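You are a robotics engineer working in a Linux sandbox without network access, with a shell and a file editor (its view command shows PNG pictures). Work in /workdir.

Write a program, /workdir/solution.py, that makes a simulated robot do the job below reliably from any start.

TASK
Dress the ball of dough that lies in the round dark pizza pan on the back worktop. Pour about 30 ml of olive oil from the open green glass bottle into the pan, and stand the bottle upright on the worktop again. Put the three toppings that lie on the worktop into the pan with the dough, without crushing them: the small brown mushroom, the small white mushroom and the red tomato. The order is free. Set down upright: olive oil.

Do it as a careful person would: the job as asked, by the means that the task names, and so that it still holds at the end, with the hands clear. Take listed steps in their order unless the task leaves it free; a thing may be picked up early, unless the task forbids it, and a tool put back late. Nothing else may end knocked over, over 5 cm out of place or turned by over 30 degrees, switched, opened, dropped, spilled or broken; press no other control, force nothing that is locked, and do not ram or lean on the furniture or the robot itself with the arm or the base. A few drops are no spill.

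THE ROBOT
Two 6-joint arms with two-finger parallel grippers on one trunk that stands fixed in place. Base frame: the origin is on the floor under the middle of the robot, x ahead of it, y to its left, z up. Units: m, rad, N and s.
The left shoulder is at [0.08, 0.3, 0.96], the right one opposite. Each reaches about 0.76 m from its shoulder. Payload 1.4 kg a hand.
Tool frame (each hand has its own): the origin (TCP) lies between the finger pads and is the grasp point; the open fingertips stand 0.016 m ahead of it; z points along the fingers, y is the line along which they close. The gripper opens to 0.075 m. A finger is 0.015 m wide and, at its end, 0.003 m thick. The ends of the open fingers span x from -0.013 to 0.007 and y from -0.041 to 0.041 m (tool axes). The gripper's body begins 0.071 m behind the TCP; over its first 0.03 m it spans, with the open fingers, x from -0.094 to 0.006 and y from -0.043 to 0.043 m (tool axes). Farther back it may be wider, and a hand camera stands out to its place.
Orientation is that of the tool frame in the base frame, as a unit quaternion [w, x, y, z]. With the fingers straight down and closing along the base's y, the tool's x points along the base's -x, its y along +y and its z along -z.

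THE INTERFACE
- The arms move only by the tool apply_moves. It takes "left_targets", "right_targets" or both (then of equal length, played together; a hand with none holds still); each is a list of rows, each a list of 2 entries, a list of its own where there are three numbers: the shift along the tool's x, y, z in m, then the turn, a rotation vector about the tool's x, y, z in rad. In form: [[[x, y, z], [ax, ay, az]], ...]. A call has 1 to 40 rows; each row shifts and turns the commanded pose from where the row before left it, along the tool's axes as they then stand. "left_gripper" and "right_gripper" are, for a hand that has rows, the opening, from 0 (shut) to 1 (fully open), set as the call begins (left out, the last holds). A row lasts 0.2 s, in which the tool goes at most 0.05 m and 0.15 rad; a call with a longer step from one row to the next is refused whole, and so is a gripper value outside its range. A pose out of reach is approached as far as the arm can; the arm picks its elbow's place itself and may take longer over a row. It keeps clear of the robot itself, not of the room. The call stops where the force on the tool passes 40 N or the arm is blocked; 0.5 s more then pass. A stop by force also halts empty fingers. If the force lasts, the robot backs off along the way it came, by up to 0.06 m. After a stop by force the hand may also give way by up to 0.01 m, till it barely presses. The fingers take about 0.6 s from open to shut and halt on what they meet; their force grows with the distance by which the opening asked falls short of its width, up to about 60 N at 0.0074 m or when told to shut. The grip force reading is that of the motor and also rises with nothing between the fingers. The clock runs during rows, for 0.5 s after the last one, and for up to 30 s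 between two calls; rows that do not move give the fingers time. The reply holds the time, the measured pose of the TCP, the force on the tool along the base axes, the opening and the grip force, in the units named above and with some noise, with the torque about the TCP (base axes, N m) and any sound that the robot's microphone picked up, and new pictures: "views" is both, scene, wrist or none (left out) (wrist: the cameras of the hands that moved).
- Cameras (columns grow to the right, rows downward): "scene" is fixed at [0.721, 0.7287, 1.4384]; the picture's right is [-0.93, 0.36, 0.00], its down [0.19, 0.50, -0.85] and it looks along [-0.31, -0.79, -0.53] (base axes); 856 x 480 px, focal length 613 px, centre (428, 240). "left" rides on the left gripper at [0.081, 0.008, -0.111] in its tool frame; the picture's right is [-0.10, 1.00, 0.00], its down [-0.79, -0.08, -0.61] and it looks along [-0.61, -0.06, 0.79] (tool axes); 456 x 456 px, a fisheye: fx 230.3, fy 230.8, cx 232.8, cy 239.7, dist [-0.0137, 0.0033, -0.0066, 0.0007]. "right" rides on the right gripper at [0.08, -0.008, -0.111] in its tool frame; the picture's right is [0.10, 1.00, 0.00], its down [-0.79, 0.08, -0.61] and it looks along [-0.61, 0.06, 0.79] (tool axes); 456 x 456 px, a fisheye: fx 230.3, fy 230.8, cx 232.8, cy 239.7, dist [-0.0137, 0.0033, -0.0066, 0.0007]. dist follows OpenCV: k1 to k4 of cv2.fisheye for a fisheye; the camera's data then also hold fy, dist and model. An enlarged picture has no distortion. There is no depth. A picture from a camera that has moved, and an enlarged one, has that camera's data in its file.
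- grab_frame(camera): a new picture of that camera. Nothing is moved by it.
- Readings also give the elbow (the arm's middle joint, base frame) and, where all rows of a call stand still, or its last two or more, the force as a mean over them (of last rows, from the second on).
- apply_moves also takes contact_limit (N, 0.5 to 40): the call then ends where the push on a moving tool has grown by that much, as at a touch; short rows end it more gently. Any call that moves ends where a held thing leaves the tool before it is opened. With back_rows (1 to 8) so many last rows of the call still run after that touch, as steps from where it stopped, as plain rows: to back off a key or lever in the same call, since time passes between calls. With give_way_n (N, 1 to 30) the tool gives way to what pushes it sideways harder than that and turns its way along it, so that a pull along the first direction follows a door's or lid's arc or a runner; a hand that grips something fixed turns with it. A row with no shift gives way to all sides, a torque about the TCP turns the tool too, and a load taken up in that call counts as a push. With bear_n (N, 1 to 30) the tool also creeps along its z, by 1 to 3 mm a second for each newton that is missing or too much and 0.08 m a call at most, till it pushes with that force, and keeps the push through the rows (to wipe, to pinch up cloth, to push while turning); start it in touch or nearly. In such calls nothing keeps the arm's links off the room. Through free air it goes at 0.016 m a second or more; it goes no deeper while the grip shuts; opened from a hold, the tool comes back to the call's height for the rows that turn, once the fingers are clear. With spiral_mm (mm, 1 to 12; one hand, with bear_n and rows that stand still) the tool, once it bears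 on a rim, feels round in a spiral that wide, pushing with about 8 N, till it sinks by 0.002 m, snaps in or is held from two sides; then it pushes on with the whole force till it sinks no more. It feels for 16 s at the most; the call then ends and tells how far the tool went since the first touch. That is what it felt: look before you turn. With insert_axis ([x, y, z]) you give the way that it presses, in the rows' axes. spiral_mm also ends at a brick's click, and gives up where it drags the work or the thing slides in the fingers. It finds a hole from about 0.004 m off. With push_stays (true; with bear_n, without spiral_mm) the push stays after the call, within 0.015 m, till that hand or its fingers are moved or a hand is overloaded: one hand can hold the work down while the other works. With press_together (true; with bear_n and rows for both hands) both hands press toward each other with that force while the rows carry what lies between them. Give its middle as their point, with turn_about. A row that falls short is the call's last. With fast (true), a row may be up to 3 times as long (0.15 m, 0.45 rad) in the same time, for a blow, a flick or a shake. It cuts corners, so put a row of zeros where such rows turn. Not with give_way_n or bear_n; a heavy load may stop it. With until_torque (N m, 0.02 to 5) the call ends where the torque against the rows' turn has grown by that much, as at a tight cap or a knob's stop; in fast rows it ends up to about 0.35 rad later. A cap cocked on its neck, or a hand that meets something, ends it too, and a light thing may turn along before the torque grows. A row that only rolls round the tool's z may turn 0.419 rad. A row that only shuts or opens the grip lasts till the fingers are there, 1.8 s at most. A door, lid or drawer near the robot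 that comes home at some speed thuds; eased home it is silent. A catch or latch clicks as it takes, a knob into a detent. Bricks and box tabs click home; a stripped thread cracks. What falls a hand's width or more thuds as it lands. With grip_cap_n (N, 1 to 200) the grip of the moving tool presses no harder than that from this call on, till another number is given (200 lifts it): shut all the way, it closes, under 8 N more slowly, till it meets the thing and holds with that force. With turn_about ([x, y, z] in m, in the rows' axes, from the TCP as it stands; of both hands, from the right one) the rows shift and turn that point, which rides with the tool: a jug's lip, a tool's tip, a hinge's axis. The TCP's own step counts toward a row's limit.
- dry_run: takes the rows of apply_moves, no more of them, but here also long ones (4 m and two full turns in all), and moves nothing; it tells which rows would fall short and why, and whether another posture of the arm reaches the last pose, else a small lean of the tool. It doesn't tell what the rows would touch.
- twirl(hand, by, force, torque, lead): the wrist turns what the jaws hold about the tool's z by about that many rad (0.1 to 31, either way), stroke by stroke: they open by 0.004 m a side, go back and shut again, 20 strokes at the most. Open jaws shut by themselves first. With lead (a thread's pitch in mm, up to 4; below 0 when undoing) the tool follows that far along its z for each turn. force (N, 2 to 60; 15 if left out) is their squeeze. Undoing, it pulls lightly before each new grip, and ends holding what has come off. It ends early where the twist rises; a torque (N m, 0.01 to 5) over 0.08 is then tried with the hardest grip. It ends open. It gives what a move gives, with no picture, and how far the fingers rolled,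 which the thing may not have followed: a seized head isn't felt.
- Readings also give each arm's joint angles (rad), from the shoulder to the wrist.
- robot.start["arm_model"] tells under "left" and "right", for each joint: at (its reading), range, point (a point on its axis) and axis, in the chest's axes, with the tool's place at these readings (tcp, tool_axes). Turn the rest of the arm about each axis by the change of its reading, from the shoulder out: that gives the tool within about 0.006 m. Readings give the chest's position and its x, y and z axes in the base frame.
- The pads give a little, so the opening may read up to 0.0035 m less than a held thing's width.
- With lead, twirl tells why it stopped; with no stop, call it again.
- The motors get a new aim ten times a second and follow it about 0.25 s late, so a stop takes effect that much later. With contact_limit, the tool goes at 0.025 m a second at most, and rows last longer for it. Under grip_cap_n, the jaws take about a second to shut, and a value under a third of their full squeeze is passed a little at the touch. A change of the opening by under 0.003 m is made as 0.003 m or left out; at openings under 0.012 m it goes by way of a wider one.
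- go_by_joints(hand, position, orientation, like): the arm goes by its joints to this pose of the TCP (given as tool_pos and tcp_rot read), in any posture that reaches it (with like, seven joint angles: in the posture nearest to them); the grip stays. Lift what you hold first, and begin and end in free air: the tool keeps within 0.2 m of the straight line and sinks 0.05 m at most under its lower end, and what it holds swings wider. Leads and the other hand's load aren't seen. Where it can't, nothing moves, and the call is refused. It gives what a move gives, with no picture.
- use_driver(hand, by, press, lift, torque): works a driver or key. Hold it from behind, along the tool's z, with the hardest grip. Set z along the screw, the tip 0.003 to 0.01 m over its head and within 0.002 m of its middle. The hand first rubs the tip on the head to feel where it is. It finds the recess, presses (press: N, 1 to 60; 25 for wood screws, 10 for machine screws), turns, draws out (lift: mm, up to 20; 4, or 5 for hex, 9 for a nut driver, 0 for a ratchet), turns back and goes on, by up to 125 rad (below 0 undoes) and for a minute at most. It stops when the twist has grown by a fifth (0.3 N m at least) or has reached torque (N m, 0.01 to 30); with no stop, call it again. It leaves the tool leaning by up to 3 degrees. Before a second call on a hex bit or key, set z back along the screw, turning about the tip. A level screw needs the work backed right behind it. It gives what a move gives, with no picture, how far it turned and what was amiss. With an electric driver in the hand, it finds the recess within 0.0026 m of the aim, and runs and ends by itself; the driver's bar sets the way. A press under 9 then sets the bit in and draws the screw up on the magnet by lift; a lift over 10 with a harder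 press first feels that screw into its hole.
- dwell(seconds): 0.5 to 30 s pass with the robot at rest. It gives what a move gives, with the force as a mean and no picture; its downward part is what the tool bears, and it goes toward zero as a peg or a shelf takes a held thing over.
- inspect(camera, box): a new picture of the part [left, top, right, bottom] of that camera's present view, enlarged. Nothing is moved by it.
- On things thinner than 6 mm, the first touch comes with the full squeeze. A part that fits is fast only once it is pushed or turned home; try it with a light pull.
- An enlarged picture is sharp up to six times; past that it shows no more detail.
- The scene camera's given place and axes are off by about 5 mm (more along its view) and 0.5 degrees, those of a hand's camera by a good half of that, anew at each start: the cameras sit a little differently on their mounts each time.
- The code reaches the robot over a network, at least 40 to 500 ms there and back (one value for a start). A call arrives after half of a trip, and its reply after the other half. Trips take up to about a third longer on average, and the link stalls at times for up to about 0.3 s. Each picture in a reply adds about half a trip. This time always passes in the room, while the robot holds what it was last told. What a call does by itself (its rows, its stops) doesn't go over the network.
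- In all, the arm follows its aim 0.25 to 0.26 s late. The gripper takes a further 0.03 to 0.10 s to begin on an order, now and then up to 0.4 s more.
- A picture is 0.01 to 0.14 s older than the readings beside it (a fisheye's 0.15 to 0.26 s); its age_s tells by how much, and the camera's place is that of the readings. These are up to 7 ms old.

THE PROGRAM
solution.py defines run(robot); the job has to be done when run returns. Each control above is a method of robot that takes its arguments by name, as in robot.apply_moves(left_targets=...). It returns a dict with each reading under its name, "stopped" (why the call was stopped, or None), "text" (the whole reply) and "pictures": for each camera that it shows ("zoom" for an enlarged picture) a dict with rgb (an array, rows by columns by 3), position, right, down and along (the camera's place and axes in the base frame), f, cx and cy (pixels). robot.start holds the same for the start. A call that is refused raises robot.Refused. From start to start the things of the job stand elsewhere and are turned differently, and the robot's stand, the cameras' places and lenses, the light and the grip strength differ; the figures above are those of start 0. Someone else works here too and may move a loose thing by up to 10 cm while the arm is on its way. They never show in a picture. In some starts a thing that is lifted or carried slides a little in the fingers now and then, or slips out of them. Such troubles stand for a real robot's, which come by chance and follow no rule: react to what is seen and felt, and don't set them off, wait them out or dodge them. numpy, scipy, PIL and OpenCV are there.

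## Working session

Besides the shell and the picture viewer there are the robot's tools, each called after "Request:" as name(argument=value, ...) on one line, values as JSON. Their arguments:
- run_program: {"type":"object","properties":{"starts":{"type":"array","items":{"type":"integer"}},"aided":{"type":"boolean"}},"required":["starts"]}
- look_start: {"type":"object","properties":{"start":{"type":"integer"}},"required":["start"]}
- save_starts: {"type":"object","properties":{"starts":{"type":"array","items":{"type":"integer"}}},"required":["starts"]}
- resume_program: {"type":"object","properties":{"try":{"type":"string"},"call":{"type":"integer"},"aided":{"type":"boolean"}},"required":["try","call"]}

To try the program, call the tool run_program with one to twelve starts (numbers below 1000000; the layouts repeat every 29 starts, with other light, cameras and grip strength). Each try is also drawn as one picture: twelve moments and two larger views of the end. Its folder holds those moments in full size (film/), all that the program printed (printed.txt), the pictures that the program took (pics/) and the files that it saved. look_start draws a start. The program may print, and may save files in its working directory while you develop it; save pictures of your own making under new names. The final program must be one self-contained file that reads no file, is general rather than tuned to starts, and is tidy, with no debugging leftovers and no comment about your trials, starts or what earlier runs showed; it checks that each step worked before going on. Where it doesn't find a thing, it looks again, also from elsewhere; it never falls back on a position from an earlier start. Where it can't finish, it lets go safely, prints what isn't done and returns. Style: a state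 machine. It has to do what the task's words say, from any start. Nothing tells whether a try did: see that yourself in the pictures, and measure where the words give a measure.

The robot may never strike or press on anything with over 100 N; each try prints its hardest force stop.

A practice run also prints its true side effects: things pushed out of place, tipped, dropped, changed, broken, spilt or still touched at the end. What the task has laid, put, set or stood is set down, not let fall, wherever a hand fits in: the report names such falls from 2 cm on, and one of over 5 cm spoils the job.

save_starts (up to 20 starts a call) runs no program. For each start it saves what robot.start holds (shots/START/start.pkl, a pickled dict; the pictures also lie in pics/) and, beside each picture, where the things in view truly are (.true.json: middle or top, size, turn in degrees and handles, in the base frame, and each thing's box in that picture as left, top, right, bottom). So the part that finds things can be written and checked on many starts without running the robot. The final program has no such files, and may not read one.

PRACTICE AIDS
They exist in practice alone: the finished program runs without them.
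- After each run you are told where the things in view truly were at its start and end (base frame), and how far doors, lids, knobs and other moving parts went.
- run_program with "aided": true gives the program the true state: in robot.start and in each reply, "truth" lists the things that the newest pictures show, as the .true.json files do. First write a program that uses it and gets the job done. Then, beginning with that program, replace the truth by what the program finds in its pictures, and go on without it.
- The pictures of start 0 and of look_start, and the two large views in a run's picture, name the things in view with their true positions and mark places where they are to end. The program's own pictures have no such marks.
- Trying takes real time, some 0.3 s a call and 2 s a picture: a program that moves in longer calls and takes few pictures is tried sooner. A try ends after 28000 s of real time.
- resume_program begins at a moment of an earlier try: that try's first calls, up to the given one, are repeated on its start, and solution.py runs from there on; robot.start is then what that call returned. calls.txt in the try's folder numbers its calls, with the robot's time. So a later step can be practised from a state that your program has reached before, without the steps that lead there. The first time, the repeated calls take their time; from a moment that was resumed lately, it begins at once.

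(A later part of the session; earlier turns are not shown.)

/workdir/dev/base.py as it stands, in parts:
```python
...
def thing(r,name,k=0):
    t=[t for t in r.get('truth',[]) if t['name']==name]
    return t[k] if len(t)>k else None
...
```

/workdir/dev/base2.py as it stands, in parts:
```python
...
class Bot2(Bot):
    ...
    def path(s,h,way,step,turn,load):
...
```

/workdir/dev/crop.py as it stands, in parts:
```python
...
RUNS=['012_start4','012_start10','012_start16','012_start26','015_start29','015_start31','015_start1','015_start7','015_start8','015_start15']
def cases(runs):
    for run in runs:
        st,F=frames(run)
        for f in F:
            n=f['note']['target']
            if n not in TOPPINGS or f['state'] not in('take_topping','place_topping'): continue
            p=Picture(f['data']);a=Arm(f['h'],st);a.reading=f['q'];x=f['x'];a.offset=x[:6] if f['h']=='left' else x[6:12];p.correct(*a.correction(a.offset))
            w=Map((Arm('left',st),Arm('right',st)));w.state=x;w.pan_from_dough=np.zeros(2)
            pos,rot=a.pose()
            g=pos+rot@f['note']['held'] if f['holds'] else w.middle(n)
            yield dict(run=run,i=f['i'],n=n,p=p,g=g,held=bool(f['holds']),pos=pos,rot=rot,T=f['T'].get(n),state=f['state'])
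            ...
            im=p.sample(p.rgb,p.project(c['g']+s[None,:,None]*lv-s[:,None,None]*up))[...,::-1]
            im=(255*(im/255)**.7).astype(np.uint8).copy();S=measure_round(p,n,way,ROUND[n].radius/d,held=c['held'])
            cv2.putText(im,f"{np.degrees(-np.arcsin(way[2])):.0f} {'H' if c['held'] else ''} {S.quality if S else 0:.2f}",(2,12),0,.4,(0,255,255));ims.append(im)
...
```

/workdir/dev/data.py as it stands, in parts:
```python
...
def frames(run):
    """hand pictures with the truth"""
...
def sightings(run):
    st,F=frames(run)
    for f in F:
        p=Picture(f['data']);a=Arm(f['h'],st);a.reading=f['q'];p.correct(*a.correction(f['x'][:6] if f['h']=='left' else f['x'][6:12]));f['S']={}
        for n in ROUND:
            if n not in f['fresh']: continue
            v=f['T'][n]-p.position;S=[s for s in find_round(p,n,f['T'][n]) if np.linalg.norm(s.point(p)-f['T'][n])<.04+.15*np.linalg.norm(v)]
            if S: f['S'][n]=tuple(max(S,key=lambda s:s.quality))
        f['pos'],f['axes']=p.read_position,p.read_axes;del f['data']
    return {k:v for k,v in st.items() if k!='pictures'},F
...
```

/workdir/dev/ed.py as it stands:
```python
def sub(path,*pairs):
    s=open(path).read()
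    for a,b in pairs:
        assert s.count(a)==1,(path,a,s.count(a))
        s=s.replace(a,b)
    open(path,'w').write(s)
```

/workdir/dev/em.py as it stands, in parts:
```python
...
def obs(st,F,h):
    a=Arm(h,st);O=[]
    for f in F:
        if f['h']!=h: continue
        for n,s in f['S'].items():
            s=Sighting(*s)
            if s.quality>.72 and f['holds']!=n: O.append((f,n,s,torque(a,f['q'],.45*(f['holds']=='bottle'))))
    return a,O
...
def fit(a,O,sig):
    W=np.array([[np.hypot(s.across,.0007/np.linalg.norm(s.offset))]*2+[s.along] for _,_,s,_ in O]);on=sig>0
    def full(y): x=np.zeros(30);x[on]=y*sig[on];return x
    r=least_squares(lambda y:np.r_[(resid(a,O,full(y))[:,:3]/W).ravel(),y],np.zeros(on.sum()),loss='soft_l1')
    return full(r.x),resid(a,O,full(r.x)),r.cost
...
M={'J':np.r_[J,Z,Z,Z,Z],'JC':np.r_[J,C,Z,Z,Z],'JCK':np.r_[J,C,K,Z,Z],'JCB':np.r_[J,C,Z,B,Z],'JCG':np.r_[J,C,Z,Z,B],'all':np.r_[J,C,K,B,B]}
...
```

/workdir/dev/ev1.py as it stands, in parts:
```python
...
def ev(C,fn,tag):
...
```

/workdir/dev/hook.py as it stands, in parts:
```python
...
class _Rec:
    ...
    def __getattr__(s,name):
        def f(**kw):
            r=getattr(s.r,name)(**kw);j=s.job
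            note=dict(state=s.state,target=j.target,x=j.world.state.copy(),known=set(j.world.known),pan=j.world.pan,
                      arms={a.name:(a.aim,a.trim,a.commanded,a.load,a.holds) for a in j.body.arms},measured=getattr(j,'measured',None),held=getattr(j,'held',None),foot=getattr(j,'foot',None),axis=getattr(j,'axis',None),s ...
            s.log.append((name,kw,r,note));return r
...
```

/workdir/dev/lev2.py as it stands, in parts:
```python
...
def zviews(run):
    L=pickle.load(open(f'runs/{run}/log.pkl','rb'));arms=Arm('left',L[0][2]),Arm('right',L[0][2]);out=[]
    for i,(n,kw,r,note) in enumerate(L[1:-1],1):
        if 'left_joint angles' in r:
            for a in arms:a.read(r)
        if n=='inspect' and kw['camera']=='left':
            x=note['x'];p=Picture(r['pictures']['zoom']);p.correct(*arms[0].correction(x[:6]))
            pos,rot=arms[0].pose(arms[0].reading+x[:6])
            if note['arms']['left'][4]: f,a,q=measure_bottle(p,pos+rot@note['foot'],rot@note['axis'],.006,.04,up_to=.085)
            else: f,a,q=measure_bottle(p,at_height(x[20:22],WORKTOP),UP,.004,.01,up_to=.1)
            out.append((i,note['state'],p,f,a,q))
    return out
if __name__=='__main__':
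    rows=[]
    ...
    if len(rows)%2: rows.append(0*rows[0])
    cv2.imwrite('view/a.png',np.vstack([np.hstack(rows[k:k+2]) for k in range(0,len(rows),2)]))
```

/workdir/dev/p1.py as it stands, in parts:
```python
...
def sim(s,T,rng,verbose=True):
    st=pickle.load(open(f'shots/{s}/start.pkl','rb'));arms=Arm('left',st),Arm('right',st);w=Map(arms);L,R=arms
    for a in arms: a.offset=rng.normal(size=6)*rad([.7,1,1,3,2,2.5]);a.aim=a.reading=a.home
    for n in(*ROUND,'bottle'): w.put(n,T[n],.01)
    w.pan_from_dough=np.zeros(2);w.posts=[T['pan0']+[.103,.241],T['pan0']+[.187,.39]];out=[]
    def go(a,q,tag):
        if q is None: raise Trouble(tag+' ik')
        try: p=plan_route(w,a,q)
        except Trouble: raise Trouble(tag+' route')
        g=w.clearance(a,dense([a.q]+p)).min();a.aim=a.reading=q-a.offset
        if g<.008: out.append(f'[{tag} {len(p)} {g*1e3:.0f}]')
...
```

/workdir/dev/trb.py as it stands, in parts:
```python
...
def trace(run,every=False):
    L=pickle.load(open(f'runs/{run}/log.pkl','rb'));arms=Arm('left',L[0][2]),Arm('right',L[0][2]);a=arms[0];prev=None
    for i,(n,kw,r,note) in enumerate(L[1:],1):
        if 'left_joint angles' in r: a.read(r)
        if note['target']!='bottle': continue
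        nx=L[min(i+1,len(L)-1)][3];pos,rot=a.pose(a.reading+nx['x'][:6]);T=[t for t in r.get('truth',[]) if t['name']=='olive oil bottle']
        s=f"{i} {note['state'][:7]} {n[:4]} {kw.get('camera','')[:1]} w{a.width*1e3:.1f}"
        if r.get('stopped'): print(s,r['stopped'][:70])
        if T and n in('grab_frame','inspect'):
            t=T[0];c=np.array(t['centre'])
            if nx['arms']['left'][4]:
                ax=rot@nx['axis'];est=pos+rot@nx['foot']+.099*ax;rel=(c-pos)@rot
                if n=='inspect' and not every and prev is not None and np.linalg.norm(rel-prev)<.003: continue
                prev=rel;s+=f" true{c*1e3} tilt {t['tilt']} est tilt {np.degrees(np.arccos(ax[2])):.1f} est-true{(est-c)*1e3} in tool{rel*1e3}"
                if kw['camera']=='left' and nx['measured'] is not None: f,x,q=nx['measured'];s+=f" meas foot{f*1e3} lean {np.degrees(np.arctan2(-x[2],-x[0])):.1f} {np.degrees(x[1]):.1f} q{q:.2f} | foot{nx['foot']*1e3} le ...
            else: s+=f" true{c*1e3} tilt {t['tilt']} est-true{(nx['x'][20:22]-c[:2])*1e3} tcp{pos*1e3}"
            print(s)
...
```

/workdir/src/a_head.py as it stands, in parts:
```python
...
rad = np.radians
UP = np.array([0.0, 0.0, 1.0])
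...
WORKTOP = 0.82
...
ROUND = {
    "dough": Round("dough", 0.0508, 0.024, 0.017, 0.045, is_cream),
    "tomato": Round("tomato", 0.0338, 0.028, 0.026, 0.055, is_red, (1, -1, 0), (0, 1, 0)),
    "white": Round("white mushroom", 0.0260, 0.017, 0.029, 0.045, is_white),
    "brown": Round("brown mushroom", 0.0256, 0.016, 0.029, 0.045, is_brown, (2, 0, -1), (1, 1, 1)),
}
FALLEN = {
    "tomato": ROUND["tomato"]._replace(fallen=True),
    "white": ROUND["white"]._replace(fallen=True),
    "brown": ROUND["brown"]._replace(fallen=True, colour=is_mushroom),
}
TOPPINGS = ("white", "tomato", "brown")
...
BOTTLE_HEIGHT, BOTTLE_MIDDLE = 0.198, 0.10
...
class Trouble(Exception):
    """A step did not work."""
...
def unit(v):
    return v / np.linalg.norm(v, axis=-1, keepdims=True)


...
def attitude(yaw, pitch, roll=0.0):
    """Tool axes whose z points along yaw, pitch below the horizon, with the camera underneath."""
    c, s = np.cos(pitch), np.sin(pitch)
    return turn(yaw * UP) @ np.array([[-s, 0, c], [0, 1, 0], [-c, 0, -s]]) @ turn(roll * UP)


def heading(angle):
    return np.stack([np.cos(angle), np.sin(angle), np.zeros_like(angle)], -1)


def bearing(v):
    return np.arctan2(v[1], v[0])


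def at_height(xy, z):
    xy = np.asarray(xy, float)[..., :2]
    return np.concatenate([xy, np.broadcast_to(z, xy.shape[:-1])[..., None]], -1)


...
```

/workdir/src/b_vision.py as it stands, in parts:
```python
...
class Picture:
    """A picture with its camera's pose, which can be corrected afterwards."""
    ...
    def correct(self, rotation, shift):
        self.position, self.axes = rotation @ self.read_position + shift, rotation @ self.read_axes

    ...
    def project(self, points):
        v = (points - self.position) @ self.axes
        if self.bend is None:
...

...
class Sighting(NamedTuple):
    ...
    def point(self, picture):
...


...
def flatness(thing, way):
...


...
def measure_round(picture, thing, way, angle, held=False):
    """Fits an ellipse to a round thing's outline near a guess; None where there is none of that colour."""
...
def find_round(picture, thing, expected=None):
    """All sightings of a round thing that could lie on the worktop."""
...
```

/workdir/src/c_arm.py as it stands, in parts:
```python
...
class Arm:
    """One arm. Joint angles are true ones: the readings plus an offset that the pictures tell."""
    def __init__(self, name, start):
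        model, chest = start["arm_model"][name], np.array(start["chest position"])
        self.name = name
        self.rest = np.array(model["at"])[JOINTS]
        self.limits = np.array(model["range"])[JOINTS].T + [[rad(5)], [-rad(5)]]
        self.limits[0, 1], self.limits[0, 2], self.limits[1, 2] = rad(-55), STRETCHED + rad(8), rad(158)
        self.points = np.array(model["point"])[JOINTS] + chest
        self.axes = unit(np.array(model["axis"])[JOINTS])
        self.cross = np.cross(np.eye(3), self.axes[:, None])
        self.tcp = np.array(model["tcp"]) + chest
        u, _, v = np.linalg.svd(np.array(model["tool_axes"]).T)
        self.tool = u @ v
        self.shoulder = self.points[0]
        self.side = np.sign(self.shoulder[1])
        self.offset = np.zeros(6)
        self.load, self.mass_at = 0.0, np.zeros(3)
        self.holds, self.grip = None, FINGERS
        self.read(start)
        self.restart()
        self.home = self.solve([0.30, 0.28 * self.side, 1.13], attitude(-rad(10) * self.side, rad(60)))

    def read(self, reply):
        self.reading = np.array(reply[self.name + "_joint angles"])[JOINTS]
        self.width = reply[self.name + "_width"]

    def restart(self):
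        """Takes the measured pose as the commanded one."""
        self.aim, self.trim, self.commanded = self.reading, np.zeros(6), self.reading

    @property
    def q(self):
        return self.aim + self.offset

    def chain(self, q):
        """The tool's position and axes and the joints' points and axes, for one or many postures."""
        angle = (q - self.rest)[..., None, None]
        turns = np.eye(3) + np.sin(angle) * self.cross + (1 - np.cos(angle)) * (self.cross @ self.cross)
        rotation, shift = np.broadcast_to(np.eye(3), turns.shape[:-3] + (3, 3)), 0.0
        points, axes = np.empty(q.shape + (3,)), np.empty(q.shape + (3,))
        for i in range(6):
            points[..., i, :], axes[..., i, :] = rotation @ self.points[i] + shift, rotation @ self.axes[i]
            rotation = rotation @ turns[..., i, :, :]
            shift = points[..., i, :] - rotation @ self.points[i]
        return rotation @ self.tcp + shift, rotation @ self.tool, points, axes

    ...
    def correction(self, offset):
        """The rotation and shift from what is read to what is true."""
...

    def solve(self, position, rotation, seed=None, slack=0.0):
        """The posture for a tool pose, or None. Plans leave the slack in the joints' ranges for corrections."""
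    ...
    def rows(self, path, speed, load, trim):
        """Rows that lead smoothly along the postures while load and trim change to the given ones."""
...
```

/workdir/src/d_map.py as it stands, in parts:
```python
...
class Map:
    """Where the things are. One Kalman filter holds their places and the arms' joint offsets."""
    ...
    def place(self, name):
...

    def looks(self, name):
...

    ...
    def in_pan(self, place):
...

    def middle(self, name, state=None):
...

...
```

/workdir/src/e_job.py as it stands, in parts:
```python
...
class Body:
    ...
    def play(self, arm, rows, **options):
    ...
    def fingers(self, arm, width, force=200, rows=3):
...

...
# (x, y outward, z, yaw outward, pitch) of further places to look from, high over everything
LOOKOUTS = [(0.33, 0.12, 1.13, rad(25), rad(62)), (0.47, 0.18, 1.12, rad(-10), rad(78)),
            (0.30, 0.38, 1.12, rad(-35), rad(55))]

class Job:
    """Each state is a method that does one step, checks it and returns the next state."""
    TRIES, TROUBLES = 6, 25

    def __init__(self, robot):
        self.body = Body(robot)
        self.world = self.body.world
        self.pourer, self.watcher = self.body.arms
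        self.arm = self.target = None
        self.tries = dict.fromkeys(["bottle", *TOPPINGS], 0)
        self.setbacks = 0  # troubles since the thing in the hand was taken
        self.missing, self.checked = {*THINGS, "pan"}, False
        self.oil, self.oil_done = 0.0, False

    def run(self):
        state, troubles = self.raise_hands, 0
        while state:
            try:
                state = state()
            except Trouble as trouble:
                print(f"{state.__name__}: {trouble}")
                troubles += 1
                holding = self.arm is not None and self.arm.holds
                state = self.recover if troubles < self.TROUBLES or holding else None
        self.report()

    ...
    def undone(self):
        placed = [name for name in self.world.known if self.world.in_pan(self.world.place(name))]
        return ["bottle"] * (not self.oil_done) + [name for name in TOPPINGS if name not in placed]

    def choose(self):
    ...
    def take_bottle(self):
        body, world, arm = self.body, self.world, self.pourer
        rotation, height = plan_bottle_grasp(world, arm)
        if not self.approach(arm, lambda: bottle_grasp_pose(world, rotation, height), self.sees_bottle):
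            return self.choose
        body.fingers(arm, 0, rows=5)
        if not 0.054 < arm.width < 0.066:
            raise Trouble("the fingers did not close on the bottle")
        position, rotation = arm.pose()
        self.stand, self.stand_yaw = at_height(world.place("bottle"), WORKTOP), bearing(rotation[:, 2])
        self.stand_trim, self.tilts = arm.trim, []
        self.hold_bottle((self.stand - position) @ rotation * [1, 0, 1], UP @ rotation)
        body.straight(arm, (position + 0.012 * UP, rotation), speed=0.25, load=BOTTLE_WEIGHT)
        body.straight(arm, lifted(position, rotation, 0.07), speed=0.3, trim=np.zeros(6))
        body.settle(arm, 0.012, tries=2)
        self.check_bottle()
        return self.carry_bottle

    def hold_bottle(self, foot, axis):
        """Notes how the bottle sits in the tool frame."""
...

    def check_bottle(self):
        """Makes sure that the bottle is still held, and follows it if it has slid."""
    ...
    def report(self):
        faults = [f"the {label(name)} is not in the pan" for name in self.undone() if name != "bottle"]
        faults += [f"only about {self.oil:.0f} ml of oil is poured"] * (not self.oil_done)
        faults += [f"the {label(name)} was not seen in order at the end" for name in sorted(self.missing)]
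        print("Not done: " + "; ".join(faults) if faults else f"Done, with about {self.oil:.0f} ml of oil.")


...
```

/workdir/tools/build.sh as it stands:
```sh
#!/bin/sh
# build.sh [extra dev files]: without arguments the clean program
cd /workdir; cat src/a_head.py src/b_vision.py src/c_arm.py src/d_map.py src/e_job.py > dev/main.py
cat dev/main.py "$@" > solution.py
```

```bash
cd /workdir; python - <<'E'
import sys;sys.path.insert(0,'dev')
from ed import sub
sub('src/c_arm.py',
('''        self.home = self.solve([0.30, 0.28 * self.side, 1.13], attitude(-rad(10) * self.side, rad(60)))
''','''        self.home_reading = self.solve([0.30, 0.28 * self.side, 1.13], attitude(-rad(10) * self.side, rad(58)))
'''),
('''    def chain(self, q):''','''    @property
    def home(self):
        """A posture high over the worktop's edge, from which the camera sees it all."""
        return self.home_reading + self.offset

    def chain(self, q):'''))
sub('src/e_job.py',
('''LOOKOUTS = [(0.33, 0.12, 1.13, rad(25), rad(62)), (0.47, 0.18, 1.12, rad(-10), rad(78)),
            (0.30, 0.38, 1.12, rad(-35), rad(55))]''','''LOOKOUTS = [(0.38, 0.14, 1.11, rad(10), rad(50)), (0.48, 0.20, 1.11, rad(-15), rad(53)),
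            (0.38, 0.38, 1.11, rad(-20), rad(50))]'''),
('''    TRIES, TROUBLES = 6, 25
''','''    TRIES, TROUBLES, STEPS = 6, 25, 300
'''),
('''        self.oil, self.oil_done = 0.0, False
''','''        self.oil, self.oil_done = 0.0, False
        self.stand = None  # where the bottle belongs
'''),
('''        while state:
            try:
                state = state()
            except Trouble as trouble:
                print(f"{state.__name__}: {trouble}")
                troubles += 1
                holding = self.arm is not None and self.arm.holds
                state = self.recover if troubles < self.TROUBLES or holding else None
''','''        for _ in range(self.STEPS):
            try:
                state = state()
            except (Trouble, ValueError, self.body.robot.Refused) as trouble:
                print(f"{state.__name__}: {trouble}")
                troubles += 1
                holding = any(arm.holds for arm in self.body.arms)
                state = self.recover if troubles < self.TROUBLES or holding else None
            if state is None:
                break
'''),
('''        placed = [name for name in self.world.known if self.world.in_pan(self.world.place(name))]
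        return ["bottle"] * (not self.oil_done) + [name for name in TOPPINGS if name not in placed]
''','''        in_pan = [name for name in self.world.known if self.world.in_pan(self.world.place(name))]
        return ["bottle"] * (not self.oil_done or "bottle" in in_pan) + [name for name in TOPPINGS if name not in in_pan]
'''),
('''        self.stand, self.stand_yaw = at_height(world.place("bottle"), WORKTOP), bearing(rotation[:, 2])
        self.stand_trim, self.tilts = arm.trim, []
        self.hold_bottle((self.stand - position) @ rotation * [1, 0, 1], UP @ rotation)
''','''        foot, self.tilts = world.middle("bottle") - BOTTLE_MIDDLE * UP, []
        if self.stand is None:
            self.stand, self.stand_yaw, self.stand_trim = foot, bearing(rotation[:, 2]), arm.trim
        self.hold_bottle((foot - position) @ rotation * [1, 0, 1], UP @ rotation)
'''),
('''        self.check_bottle()
        return self.carry_bottle
''','''        self.check_bottle()
        return self.stand_bottle if self.oil_done else self.carry_bottle
'''),
('''        faults += [f"only about''','''        faults += ["the bottle stands in the pan"] * (self.oil_done and "bottle" in self.undone())
        faults += [f"only about'''))
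E
sed -i 's/a.aim=a.reading=a.home$/a.aim=a.reading=a.home_reading/; s/\.home+[LRoa]\.offset/.home/g' dev/p1.py
sed -i 's/x\[20:22\]/x[24:26]/' dev/lev.py dev/lev2.py; sed -i "s/\['x'\]\[20:22\]/['x'][24:26]/" dev/trb.py
cat > dev/x3.py <<'E'
def DEV(rec,job):
    """toppings only, each let go once in mid carry"""
    body=job.body;job.oil_done=True;play=body.play;done=set()
    def play2(arm,rows,**o):
        if rec.state=='place_topping' and job.target not in done and len(rows)>8:
            done.add(job.target);k=int(len(rows)*{'white':.3,'tomato':.3,'brown':.35}[job.target])
            play(arm,rows[:k]);play(arm,rows[k:k+2],grip_cap_n=200,**{arm.name+'_gripper':1.0});body.fingers(arm,0);arm.restart();raise Trouble('test drop')
        play(arm,rows,**o)
    body.play=play2
E
tools/build.sh dev/hook.py dev/x3.py; python dev/p1.py | grep -c FAIL
cat > dev/show.py <<'E'
from data import *
def show(run,idx,out='view/a.png',scale=1.0,cols=4):
    st,F=frames(run);ims=[]
    for f in F:
        if f['i'] not in idx: continue
        p=Picture(f['data']);a=Arm(f['h'],st);a.reading=f['q'];x=f['note']['x'];p.correct(*a.correction(x[:6] if f['h']=='left' else x[6:12]))
        if len(x)==22: x=np.r_[x[:12],np.c_[x[12:].reshape(5,2),np.zeros(5)].ravel()]
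        im=(255*(p.rgb[...,::-1]/255)**.75).astype(np.uint8).copy();im=cv2.resize(im,None,fx=scale,fy=scale);w=Map((Arm('left',st),Arm('right',st)));w.state=x;w.pan_from_dough=np.zeros(2)
        w.fallen=f['note'].get('fallen',set(FALLEN))
        for n in ROUND:
            cv2.drawMarker(im,tuple((scale*p.project(w.middle(n))).astype(int)),(255,255,0),0,8)
            for s in find_round(p,w.looks(n),w.middle(n)):
                pt=s.point(p);d=np.linalg.norm(s.offset);way=unit(pt-p.position);lv=unit(np.cross(way,UP));pl=np.array([lv,flatness(ROUND[n],way)*np.cross(way,lv)])
                ring=p.project(p.position+way+np.tan(np.arcsin(ROUND[n].radius/d))*heading(np.linspace(0,6.3,24))[:,:2]@pl)
                for u in ring: cv2.circle(im,tuple((scale*(u+.5)).astype(int)),1,(0,255,0),-1)
                cv2.putText(im,f'{n[0]}{s.quality:.2f}',tuple((scale*ring[6*list(ROUND).index(n)]).astype(int)),0,.4,(0,255,255))
                if '-v' in sys.argv: print(f['i'],n,f'{s.quality:.2f}',pt*1e3,f['T'][n]*1e3)
        cv2.putText(im,f"{f['i']} {f['state']} age{f['data'].get('age_s')}",(3,14),0,.5,(0,255,255));ims.append(im)
    while len(ims)%cols and len(ims)>cols: ims.append(0*ims[0])
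    cv2.imwrite(out,np.vstack([np.hstack(ims[k:k+cols]) for k in range(0,len(ims),cols)]))
if __name__=='__main__': show(sys.argv[1],[int(a) for a in sys.argv[2:] if a[0]!='-'])
E
sed -i 's/known=set(j.world.known),/known=set(j.world.known),fallen=set(j.world.fallen),/' dev/hook.py; tools/build.sh dev/hook.py dev/x3.py; python dev/show.py 016_start13 40 52 178 184 -v
```

```text
0
40 dough 0.71 [633.283  57.076 840.4  ] [620.  50. 844.]
40 dough 0.71 [638.81   62.108 838.534] [620.  50. 844.]
40 tomato 0.92 [ 680.473 -292.326  848.459] [ 667. -294.  846.]
40 tomato 0.88 [ 681.021 -292.261  848.585] [ 667. -294.  846.]
40 white 0.88 [ 438.671 -277.216  835.569] [ 420. -277.  841.]
40 white 0.88 [ 438.879 -277.184  835.51 ] [ 420. -277.  841.]
40 brown 0.88 [ 435.698 -277.561  837.943] [444. 354. 842.]
52 dough 0.65 [666.202  91.833 837.493] [620.  50. 844.]
52 dough 0.58 [1944.355 1047.939  634.265] [620.  50. 844.]
52 dough 0.73 [667.721  93.292 837.108] [620.  50. 844.]
52 tomato 0.83 [ 683.921 -291.74   846.57 ] [ 667. -294.  846.]
52 tomato 0.85 [ 679.635 -291.637  847.302] [ 667. -294.  846.]
52 white 0.81 [1112.854  370.301  771.793] [ 420. -277.  841.]
52 white 0.75 [ 440.1   -277.191  837.833] [ 420. -277.  841.]
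52 brown 0.73 [1116.779  373.751  771.341] [444. 354. 842.]
52 brown 0.62 [ 658.232 -256.465  799.13 ] [444. 354. 842.]
178 dough 1.00 [608.709  50.749 831.428] [620.  50. 844.]
178 dough 1.00 [603.681  53.842 835.43 ] [620.  50. 844.]
178 tomato 0.90 [622.884 -61.841 831.055] [619. -51. 850.]
178 tomato 1.00 [622.615 -61.607 831.784] [619. -51. 850.]
178 white 0.83 [558.304 -12.185 810.534] [541.  10. 845.]
178 white 0.81 [565.897 -12.342 811.509] [541.  10. 845.]
178 brown 0.83 [554.198  -8.668 814.984] [479. 320. 839.]
178 brown 0.79 [485.526 317.381 826.825] [479. 320. 839.]
184 dough 0.88 [638.867  50.777 847.745] [620.  50. 844.]
184 dough 0.88 [641.02   48.831 846.794] [620.  50. 844.]
184 tomato 0.79 [ 760.424 -163.541  812.979] [619. -51. 850.]
184 tomato 0.79 [648.694 -60.833 854.886] [619. -51. 850.]
184 white 0.71 [569.717  -1.353 842.706] [541.  10. 845.]
184 white 0.73 [569.724  -1.287 844.18 ] [541.  10. 845.]
184 brown 0.65 [780.813 378.721 897.744] [479. 320. 839.]
184 brown 0.83 [568.792   0.306 842.281] [479. 320. 839.]
184 brown 0.69 [497.457 318.96  844.227] [479. 320. 839.]
```

```bash
cd /workdir; sed -i "s/x=f\['x'\];a.offset/x=f['x'];x=x if len(x)>22 else np.r_[x[:12],np.c_[x[12:].reshape(5,2),np.zeros(5)].ravel()];a.offset/; s/measure_round(p,n,way/measure_round(p,ROUND[n],way/" dev/crop.py; cat > dev/ev2.py <<'E'
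from ev1 import *
C=list(cases(RUNS))
ev(C,lambda p,n,*a,**k:measure_round(p,ROUND[n],*a,**k),'upright')
ev(C,lambda p,n,*a,**k:measure_round(p,FALLEN[n],*a,**k),'fallen')
E
python dev/ev2.py
```

```text
upright
   ('brown', 'after') 9/10 q [0.    0.646 0.854] err [-0.24  -0.014  1.833] [2.269 0.24  2.556]
   ('brown', 'held') 28/30 q [0.    0.479 0.583] err [-3.848 -0.842  6.566] [3.089 1.722 5.432]
   ('brown', 'mid') 22/22 q [0.646 0.833 0.917] err [-1.224 -0.06   2.849] [3.362 0.81  4.903]
   ('brown', 'near') 11/11 q [0.646 0.812 0.833] err [-2.156 -0.169  4.499] [2.78  0.536 3.247]
   ('tomato', 'after') 9/9 q [0.812 0.875 0.896] err [ 0.426  0.028 -0.612] [2.035 0.164 3.984]
   ('tomato', 'held') 28/28 q [0.688 0.771 0.802] err [-0.72   0.739  3.007] [2.126 1.516 3.984]
   ('tomato', 'mid') 20/20 q [0.854 0.875 0.896] err [ 0.692  0.019 -1.133] [1.1   0.612 2.344]
   ('tomato', 'near') 10/10 q [0.75  0.825 0.875] err [-0.245  0.652  0.92 ] [1.215 0.622 1.759]
   ('white', 'after') 10/10 q [0.625 0.787 0.896] err [-0.275  0.076  2.206] [2.47  0.26  6.441]
   ('white', 'held') 28/30 q [0.    0.583 0.646] err [-3.395  0.884  5.437] [3.206 1.393 7.031]
   ('white', 'mid') 22/22 q [0.854 0.917 0.938] err [-0.785  0.086  2.478] [1.018 0.323 2.064]
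   ('white', 'near') 10/10 q [0.771 0.825 0.917] err [-1.108  0.674  2.853] [1.139 0.396 1.236]
fallen
   ('brown', 'after') 10/10 q [0.667 0.85  0.896] err [-4.555 -0.386 12.066] [2.229 0.38  3.231]
   ('brown', 'held') 30/30 q [0.479 0.642 0.729] err [-8.878 -1.133 14.224] [4.125 2.116 6.559]
   ('brown', 'mid') 22/22 q [0.792 0.896 0.917] err [-3.785 -0.304 11.07 ] [2.529 1.228 4.398]
   ('brown', 'near') 11/11 q [0.854 0.875 0.896] err [-4.719 -0.298  9.113] [1.699 0.991 2.324]
   ('tomato', 'after') 9/9 q [0.833 0.875 0.896] err [-1.337  0.012  1.528] [1.814 0.102 3.131]
   ('tomato', 'held') 28/28 q [0.812 0.854 0.896] err [-2.376  1.01   5.347] [2.789 1.484 4.387]
   ('tomato', 'mid') 20/20 q [0.833 0.875 0.896] err [-0.901  0.103  2.47 ] [2.05  0.681 3.428]
   ('tomato', 'near') 10/10 q [0.812 0.871 0.875] err [-0.171  0.792  1.834] [2.34  0.694 2.867]
   ('white', 'after') 10/10 q [0.688 0.808 0.906] err [-3.475  0.424  7.939] [3.047 0.349 8.107]
   ('white', 'held') 30/30 q [0.521 0.667 0.75 ] err [-6.464  1.293  8.019] [4.297 1.284 7.486]
   ('white', 'mid') 22/22 q [0.896 0.917 0.948] err [-3.569  0.367  9.817] [1.395 0.448 2.607]
   ('white', 'near') 10/10 q [0.792 0.858 0.896] err [-3.757  0.765  6.487] [1.969 0.441 2.48 ]
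```

```bash
cd /workdir; cat dev/em.py; ls cache
```

```text
from data import *
import glob
D=[pickle.load(open(f,'rb')) for f in sorted(glob.glob('cache/*.pkl'))]
DZ={'dough':0.0,'tomato':0.0,'white':0.007,'brown':0.007}
def torque(a,q,load):
    p,r,pts,ax=a.chain(q);m=[((pts[1]+pts[2])/2,1.0,2),((pts[2]+pts[3])/2,1.0,3),(pts[4],0.5,4),(p+r@[-.03,0,-.14],0.8,6),(p,load,6)]
    return np.array([sum(-9.8*w*np.cross(c-pts[j],UP)@ax[j] for c,w,n in m if j<n) for j in range(6)])
def obs(st,F,h):
    a=Arm(h,st);O=[]
    for f in F:
        if f['h']!=h: continue
        for n,s in f['S'].items():
            s=Sighting(*s)
            if s.quality>.72 and f['holds']!=n: O.append((f,n,s,torque(a,f['q'],.45*(f['holds']=='bottle'))))
    return a,O
def resid(a,O,x,dz=DZ):
    q=np.array([f['q'] for f,*_ in O]);tau=np.array([o[3] for o in O]);dr=np.array([o[0]['dir'] for o in O])
    dq=x[:6]+x[12:18]*tau+x[18:24]*dr+x[24:30]*np.tanh(tau/.15)
    (p0,r0),(p1,r1)=a.pose(q),a.pose(q+dq);R=r1@r0.transpose(0,2,1);out=[]
    M=turn(x[9:12])
    for k,(f,n,s,_) in enumerate(O):
        ax=R[k]@f['axes'];pos=R[k]@(f['pos']-p0[k])+p1[k]+ax@x[6:9];v=(f['T'][n]+dz[n]*UP-pos)@(ax@M)
        d=np.linalg.norm(v);w=unit(s.offset);e1=unit(np.cross(w,UP@ax));e2=np.cross(w,e1)
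        out.append((v@e1/d,v@e2/d,np.log(np.linalg.norm(s.offset)/d),d))
    return np.array(out)
def fit(a,O,sig):
    W=np.array([[np.hypot(s.across,.0007/np.linalg.norm(s.offset))]*2+[s.along] for _,_,s,_ in O]);on=sig>0
    def full(y): x=np.zeros(30);x[on]=y*sig[on];return x
    r=least_squares(lambda y:np.r_[(resid(a,O,full(y))[:,:3]/W).ravel(),y],np.zeros(on.sum()),loss='soft_l1')
    return full(r.x),resid(a,O,full(r.x)),r.cost
Z=np.zeros(6);J=rad([2,2,2,4,4,4]);C=np.r_[[.003]*3,[rad(.4)]*3];K=rad([.1,.3,.3,2,2,2]);B=rad([.4]*6)
M={'J':np.r_[J,Z,Z,Z,Z],'JC':np.r_[J,C,Z,Z,Z],'JCK':np.r_[J,C,K,Z,Z],'JCB':np.r_[J,C,Z,B,Z],'JCG':np.r_[J,C,Z,Z,B],'all':np.r_[J,C,K,B,B]}
if __name__=='__main__':
  for st,F in D:
    for h in('left','right'):
        a,O=obs(st,F,h);s=f'{h} n{len(O)} '
        for k,sig in M.items():
            x,R,c=fit(a,O,sig);s+=f'| {k} {c:.0f} {np.degrees(np.sqrt((R[:,:2]**2).mean())):.2f} '
        print(s);print('    J',np.degrees(x[:6]),'C',x[6:9]*1e3,np.degrees(x[9:12]),'K',np.degrees(x[12:18]),'B',np.degrees(x[18:24]),'G',np.degrees(x[24:]))
012_start10.pkl
012_start16.pkl
012_start26.pkl
012_start4.pkl
```

```bash
cd /workdir; rm cache/*.pkl; sed -i "s/find_round(p,n,f\['T'\]\[n\])/find_round(p,ROUND[n],f['T'][n])/" dev/data.py; python dev/data.py 012_start4 012_start10 012_start16 012_start26 015_start29 015_start31 015_start1 015_start7 015_start8 015_start15
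cat > dev/em2.py <<'E'
from em import *
import collections
names=[os.path.basename(f)[:-4] for f in sorted(glob.glob('cache/*.pkl'))];C=[]
for run,(st,F) in zip(names,D):
    pics={f['i']:f['data'] for f in frames(run)[1]}
    for h in('left','right'):
        a,O=obs(st,F,h);O2=[(f,n,s._replace(along=.15),t) for f,n,s,t in O];x,R,c=fit(a,O2,M['JC'])
        for (f,n,s,_),r in zip(O,R):
            if r[3]<.45:
                p=Picture(pics[f['i']]);p.correct(*Arm.correction(type('A',(),dict(pose=a.pose,reading=f['q']))(),x[:6]));p.rgb;C.append((n,pics[f['i']],p.position,p.axes,unit(s.offset),r[3]))
print(len(C))
def ev(n,thing):
    R=[]
    for m,data,pos,ax,w,d in C:
        if m!=n: continue
        p=Picture(data);p.position,p.axes=pos,ax;s=measure_round(p,thing,ax@w,thing.radius/d)
        R.append((d,s.quality if s else 0,np.linalg.norm(s.offset)/d-1 if s else np.nan,-(ax@w)[2]))
    R=np.array(R);near=R[:,0]<.16;mid=(R[:,0]>.16)&(R[:,0]<.28);far=R[:,0]>.28
    print(n,thing.radius,thing.half_height,thing.fallen,' '.join(f"[{k.sum()} q{R[k,1].mean():.2f} e{100*np.nanmedian(R[k,2]):+.1f}±{100*np.nanstd(R[k,2]):.1f}]" for k in(near,mid,far) if k.any()))
for n,opts in (('white',[(.026,.017),(.0252,.018),(.0248,.019)]),('brown',[(.0256,.016),(.0248,.017),(.0243,.018)]),('tomato',[(.0338,.028),(.0338,.027),(.0332,.028)])):
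    for r,hh in opts: ev(n,ROUND[n]._replace(radius=r,half_height=hh))
    ev(n,FALLEN[n])
ev('dough',ROUND['dough'])
E
python dev/em2.py
```

```text
365
white 0.026 0.017 False [13 q0.90 e-0.5±2.1] [47 q0.92 e-1.0±1.9] [23 q0.80 e+3.1±6.6]
white 0.0252 0.018 False [13 q0.89 e-1.4±2.0] [47 q0.93 e-2.0±1.8] [23 q0.84 e+2.3±6.8]
white 0.0248 0.019 False [13 q0.85 e-1.5±2.1] [47 q0.93 e-2.1±1.7] [23 q0.81 e+1.7±7.3]
white 0.026 0.017 True [13 q0.88 e+2.4±2.7] [47 q0.93 e+2.9±2.0] [23 q0.88 e+6.4±5.2]
brown 0.0256 0.016 False [13 q0.85 e+1.3±2.7] [34 q0.87 e+0.1±1.5] [16 q0.80 e+6.2±12.6]
brown 0.0248 0.017 False [13 q0.87 e+0.7±2.3] [34 q0.89 e-1.1±1.8] [16 q0.77 e+0.6±14.6]
brown 0.0243 0.018 False [13 q0.85 e+0.4±2.1] [34 q0.88 e-1.4±2.5] [16 q0.76 e+2.9±15.8]
brown 0.0256 0.016 True [13 q0.88 e+4.9±1.9] [34 q0.90 e+3.3±2.2] [16 q0.87 e+7.2±6.3]
tomato 0.0338 0.028 False [11 q0.89 e-1.9±2.2] [53 q0.87 e-0.8±2.0] [64 q0.86 e+1.2±4.5]
tomato 0.0338 0.027 False [11 q0.87 e-2.2±2.5] [53 q0.86 e-1.8±1.9] [64 q0.85 e+0.1±4.3]
tomato 0.0332 0.028 False [11 q0.89 e-3.2±2.0] [53 q0.87 e-2.1±1.9] [64 q0.86 e-0.3±4.4]
tomato 0.0338 0.028 True [11 q0.90 e-1.8±2.7] [53 q0.88 e+1.5±2.1] [64 q0.88 e+2.0±3.7]
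dough 0.0508 0.024 False [2 q0.72 e-2.3±5.2] [20 q0.84 e-2.1±3.2] [69 q0.84 e+0.1±3.4]
```

```bash
cd /workdir; python - <<'E'
import sys;sys.path.insert(0,'dev')
from ed import sub
sub('src/a_head.py',('ROUND["white"]._replace(fallen=True)','ROUND["white"]._replace(fallen=True, radius=0.0253)'),('fallen=True, colour=is_mushroom','fallen=True, radius=0.0247, colour=is_mushroom'))
E
tools/build.sh dev/hook.py dev/x3.py
```

```text
(no output)
```

Request:
run_program(starts=[13,20,22,24], aided=true)

```text
start 13: the program ran to its end; ended at 304 s after 216 calls; force stops 0; side effects: mushroom on the floor; picture: runs/017_start13/film.png
truly, at the start (base frame, m): olive oil bottle middle [0.598, 0.311, 0.919], turned 152.0 degrees; pizza pan middle [0.62, 0.05, 0.831], turned -90.0 degrees; back counter worktop top [0.698, -0.255, 0.82], turned -90.0 degrees; mushroom middle [0.444, 0.354, 0.842], turned 137.0 degrees; mushroom middle [0.551, -0.231, 0.842], turned 172.0 degrees; tomato middle [0.667, -0.294, 0.846], turned 135.0 degrees; lid middle [0.65, 0.45, 0.828], turned -90.0 degrees; pepper mill middle [0.723, 0.291, 0.871], turned -90.0 degrees; pepper mill head middle [0.723, 0.291, 0.943], turned to 0.0 degrees (shut 0.0, open 360.0); dough ball middle [0.62, 0.05, 0.844]; top left back counter drawer middle [0.638, 0.534, 0.709], slid to 0.0 (shut 0.0, open 0.455); middle back counter cupboard door middle [0.447, -0.353, 0.47], turned to 0.0 degrees (shut 0.0, open 94.0); caper jar middle [0.807, 0.44, 0.886], turned -140.0 degrees; lid middle [0.807, 0.44, 0.949], turned -140.0 degrees
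truly, at the end (base frame, m): olive oil bottle middle [0.598, 0.311, 0.919], turned 152.0 degrees; pizza pan middle [0.62, 0.05, 0.831], turned -90.0 degrees; back counter worktop top [0.698, -0.255, 0.82], turned -90.0 degrees; mushroom middle [0.574, 0.136, 0.846], turned 112.0 degrees; tomato middle [0.519, 0.022, 0.85], turned 173.0 degrees
truly, parts that move: pepper mill head turns from 0 (shut) to 360 (open) degrees: 0 at the start, 0 to 0 on the way, 0 at the end; top left back counter drawer slides from 0 (shut) to 455 (open) mm: 0 at the start, 0 to 0 on the way, 0 at the end; middle back counter cupboard door turns from 0 (shut) to 94 (open) degrees: 0 at the start, 0 to 0 on the way, 0 at the end; stand mixer beater turns from 0 (shut) to 180 (open) degrees: 0 at the start, 0 to 0 on the way, 0 at the end; left back counter cupboard door turns from 0 (shut) to 94 (open) degrees: 0 at the start, 0 to 0 on the way, 0 at the end; second left back counter drawer slides from 0 (shut) to 455 (open) mm: 0 at the start, 0 to 0 on the way, 0 at the end
place_topping: test drop
place_topping: test drop
place_topping: test drop
Done, with about 0 ml of oil.

start 20: the program ran to its end; ended at 289 s after 218 calls; force stops 0; side effects: none; picture: runs/017_start20/film.png
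truly, at the start (base frame, m): olive oil bottle middle [0.598, 0.347, 0.919], turned 100.0 degrees; pizza pan middle [0.62, 0.05, 0.831], turned -90.0 degrees; back counter worktop top [0.698, -0.255, 0.82], turned -90.0 degrees; mushroom middle [0.483, 0.356, 0.842], turned -131.0 degrees; mushroom middle [0.439, -0.248, 0.842], turned -146.0 degrees; tomato middle [0.651, -0.253, 0.846], turned 75.0 degrees; mixer bowl middle [0.63, 0.667, 0.936], turned -90.0 degrees; top left back counter drawer middle [0.638, 0.534, 0.709], slid to 0.0 (shut 0.0, open 0.455); dough ball middle [0.62, 0.05, 0.844]; middle back counter cupboard door middle [0.447, -0.353, 0.47], turned to 0.0 degrees (shut 0.0, open 94.0); second left back counter drawer middle [0.638, 0.534, 0.581], slid to 0.0 (shut 0.0, open 0.455)
truly, at the end (base frame, m): olive oil bottle middle [0.599, 0.346, 0.919], turned 101.0 degrees; pizza pan middle [0.62, 0.05, 0.831], turned -90.0 degrees; back counter worktop top [0.698, -0.255, 0.82], turned -90.0 degrees; mushroom middle [0.571, 0.138, 0.846], turned -157.0 degrees; mushroom middle [0.571, -0.044, 0.846], turned -128.0 degrees; tomato middle [0.523, 0.046, 0.85], turned 103.0 degrees
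truly, parts that move: top left back counter drawer slides from 0 (shut) to 455 (open) mm: 0 at the start, 0 to 0 on the way, 0 at the end; middle back counter cupboard door turns from 0 (shut) to 94 (open) degrees: 0 at the start, 0 to 0 on the way, 0 at the end; second left back counter drawer slides from 0 (shut) to 455 (open) mm: 0 at the start, 0 to 0 on the way, 0 at the end; pepper mill head turns from 0 (shut) to 360 (open) degrees: 0 at the start, 0 to 0 on the way, 0 at the end; left back counter cupboard door turns from 0 (shut) to 94 (open) degrees: 0 at the start, 0 to 0 on the way, 0 at the end; stand mixer beater turns from 0 (shut) to 180 (open) degrees: 0 at the start, 0 to 0 on the way, 0 at the end; stand mixer speed dial turns from 0 (shut) to 120 (open) degrees: 0 at the start, 0 to 0 on the way, 0 at the end
place_topping: test drop
place_topping: test drop
place_topping: test drop
Done, with about 0 ml of oil.

start 22: the program ran to its end; ended at 300 s after 212 calls; force stops 0; side effects: none; picture: runs/017_start22/film.png
truly, at the start (base frame, m): olive oil bottle middle [0.462, 0.342, 0.919], turned 73.0 degrees; pizza pan middle [0.52, 0.0, 0.831], turned -90.0 degrees; back counter worktop top [0.598, -0.305, 0.82], turned -90.0 degrees; mushroom middle [0.421, 0.248, 0.842], turned 73.0 degrees; mushroom middle [0.395, -0.296, 0.842], turned 7.0 degrees; tomato middle [0.575, -0.302, 0.846], turned 128.0 degrees; mixer bowl middle [0.53, 0.617, 0.936], turned -90.0 degrees; stand mixer beater middle [0.53, 0.635, 0.951], turned to 0.0 degrees (shut 0.0, open 180.0); lid middle [0.55, 0.4, 0.828], turned -90.0 degrees; top left back counter drawer middle [0.538, 0.484, 0.709], slid to 0.0 (shut 0.0, open 0.455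); stand mixer middle [0.6, 0.635, 0.932], turned -90.0 degrees; dough ball middle [0.52, 0.0, 0.844]; second left back counter drawer middle [0.538, 0.484, 0.581], slid to 0.0 (shut 0.0, open 0.455); stand mixer head middle [0.611, 0.635, 1.106], turned to -0.0 degrees (shut 0.0, open 50.0); caper jar middle [0.707, 0.39, 0.886], turned -140.0 degrees; lid middle [0.707, 0.39, 0.949], turned -140.0 degrees
truly, at the end (base frame, m): olive oil bottle middle [0.462, 0.342, 0.919], turned 73.0 degrees; pizza pan middle [0.52, 0.0, 0.831], turned -90.0 degrees; back counter worktop top [0.598, -0.305, 0.82], turned -90.0 degrees; mushroom middle [0.471, 0.093, 0.846], turned 67.0 degrees; mushroom middle [0.469, -0.085, 0.846], turned 33.0 degrees; tomato middle [0.421, 0.002, 0.85], turned -153.0 degrees; pepper mill head middle [0.623, 0.241, 0.943], turned to 0.0 degrees (shut 0.0, open 360.0); lid middle [0.55, 0.4, 0.828], turned -90.0 degrees; pepper mill middle [0.623, 0.241, 0.871], turned -90.0 degrees
truly, parts that move: stand mixer beater turns from 0 (shut) to 180 (open) degrees: 0 at the start, 0 to 0 on the way, 0 at the end; top left back counter drawer slides from 0 (shut) to 455 (open) mm: 0 at the start, 0 to 0 on the way, 0 at the end; second left back counter drawer slides from 0 (shut) to 455 (open) mm: 0 at the start, 0 to 0 on the way, 0 at the end; stand mixer head turns from 0 (shut) to 50 (open) degrees: -0 at the start, -0 to -0 on the way, -0 at the end; pepper mill head turns from 0 (shut) to 360 (open) degrees: 0 at the start, 0 to 0 on the way, 0 at the end; middle back counter cupboard door turns from 0 (shut) to 94 (open) degrees: 0 at the start, 0 to 0 on the way, 0 at the end; left back counter cupboard door turns from 0 (shut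) to 94 (open) degrees: 0 at the start, 0 to 0 on the way, 0 at the end
place_topping: test drop
place_topping: test drop
place_topping: test drop
Done, with about 0 ml of oil.

start 24: the program ran to its end; ended at 264 s after 196 calls; force stops 0; side effects: mushroom on the floor; picture: runs/017_start24/film.png
truly, at the start (base frame, m): olive oil bottle middle [0.572, 0.175, 0.919], turned 163.0 degrees; pizza pan middle [0.57, -0.05, 0.831], turned -90.0 degrees; back counter worktop top [0.648, -0.355, 0.82], turned -90.0 degrees; mushroom middle [0.437, 0.228, 0.842], turned 60.0 degrees; mushroom middle [0.421, -0.319, 0.842], turned 72.0 degrees; tomato middle [0.635, -0.28, 0.846], turned 169.0 degrees; lid middle [0.6, 0.35, 0.828], turned -90.0 degrees; top left back counter drawer middle [0.588, 0.434, 0.709], slid to 0.0 (shut 0.0, open 0.455); pepper mill middle [0.673, 0.191, 0.871], turned -90.0 degrees; pepper mill head middle [0.673, 0.191, 0.943], turned to 0.0 degrees (shut 0.0, open 360.0); dough ball middle [0.57, -0.05, 0.844]; mixer bowl middle [0.58, 0.567, 0.936], turned -90.0 degrees; stand mixer beater middle [0.58, 0.585, 0.951], turned to 0.0 degrees (shut 0.0, open 180.0); caper jar middle [0.757, 0.34, 0.886], turned -140.0 degrees; lid middle [0.757, 0.34, 0.949], turned -140.0 degrees; second left back counter drawer middle [0.588, 0.434, 0.581], slid to 0.0 (shut 0.0, open 0.455)
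truly, at the end (base frame, m): olive oil bottle middle [0.572, 0.175, 0.919], turned 163.0 degrees; pizza pan middle [0.57, -0.05, 0.831], turned -90.0 degrees; back counter worktop top [0.648, -0.355, 0.82], turned -90.0 degrees; mushroom middle [0.501, -0.129, 0.846], turned 97.0 degrees; tomato middle [0.474, -0.029, 0.847], turned -150.0 degrees; pepper mill head middle [0.673, 0.191, 0.943], turned to 0.0 degrees (shut 0.0, open 360.0); lid middle [0.6, 0.35, 0.828], turned -90.0 degrees
truly, parts that move: top left back counter drawer slides from 0 (shut) to 455 (open) mm: 0 at the start, 0 to 0 on the way, 0 at the end; pepper mill head turns from 0 (shut) to 360 (open) degrees: 0 at the start, 0 to 0 on the way, 0 at the end; stand mixer beater turns from 0 (shut) to 180 (open) degrees: 0 at the start, 0 to 0 on the way, 0 at the end; second left back counter drawer slides from 0 (shut) to 455 (open) mm: 0 at the start, 0 to 0 on the way, 0 at the end; middle back counter cupboard door turns from 0 (shut) to 94 (open) degrees: 0 at the start, 0 to 0 on the way, 0 at the end; left back counter cupboard door turns from 0 (shut) to 94 (open) degrees: 0 at the start, 0 to 0 on the way, 0 at the end; stand mixer head turns from 0 (shut) to 50 (open) degrees: -0 at the start, -0 to -0 on the way, -0 at the end; stand mixer speed dial turns from 0 (shut) to 120 (open) degrees: 0 at the start, 0 to 0 on the way, 0 at the end
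place_topping: test drop
place_topping: test drop
place_topping: test drop
Done, with about 0 ml of oil.
```

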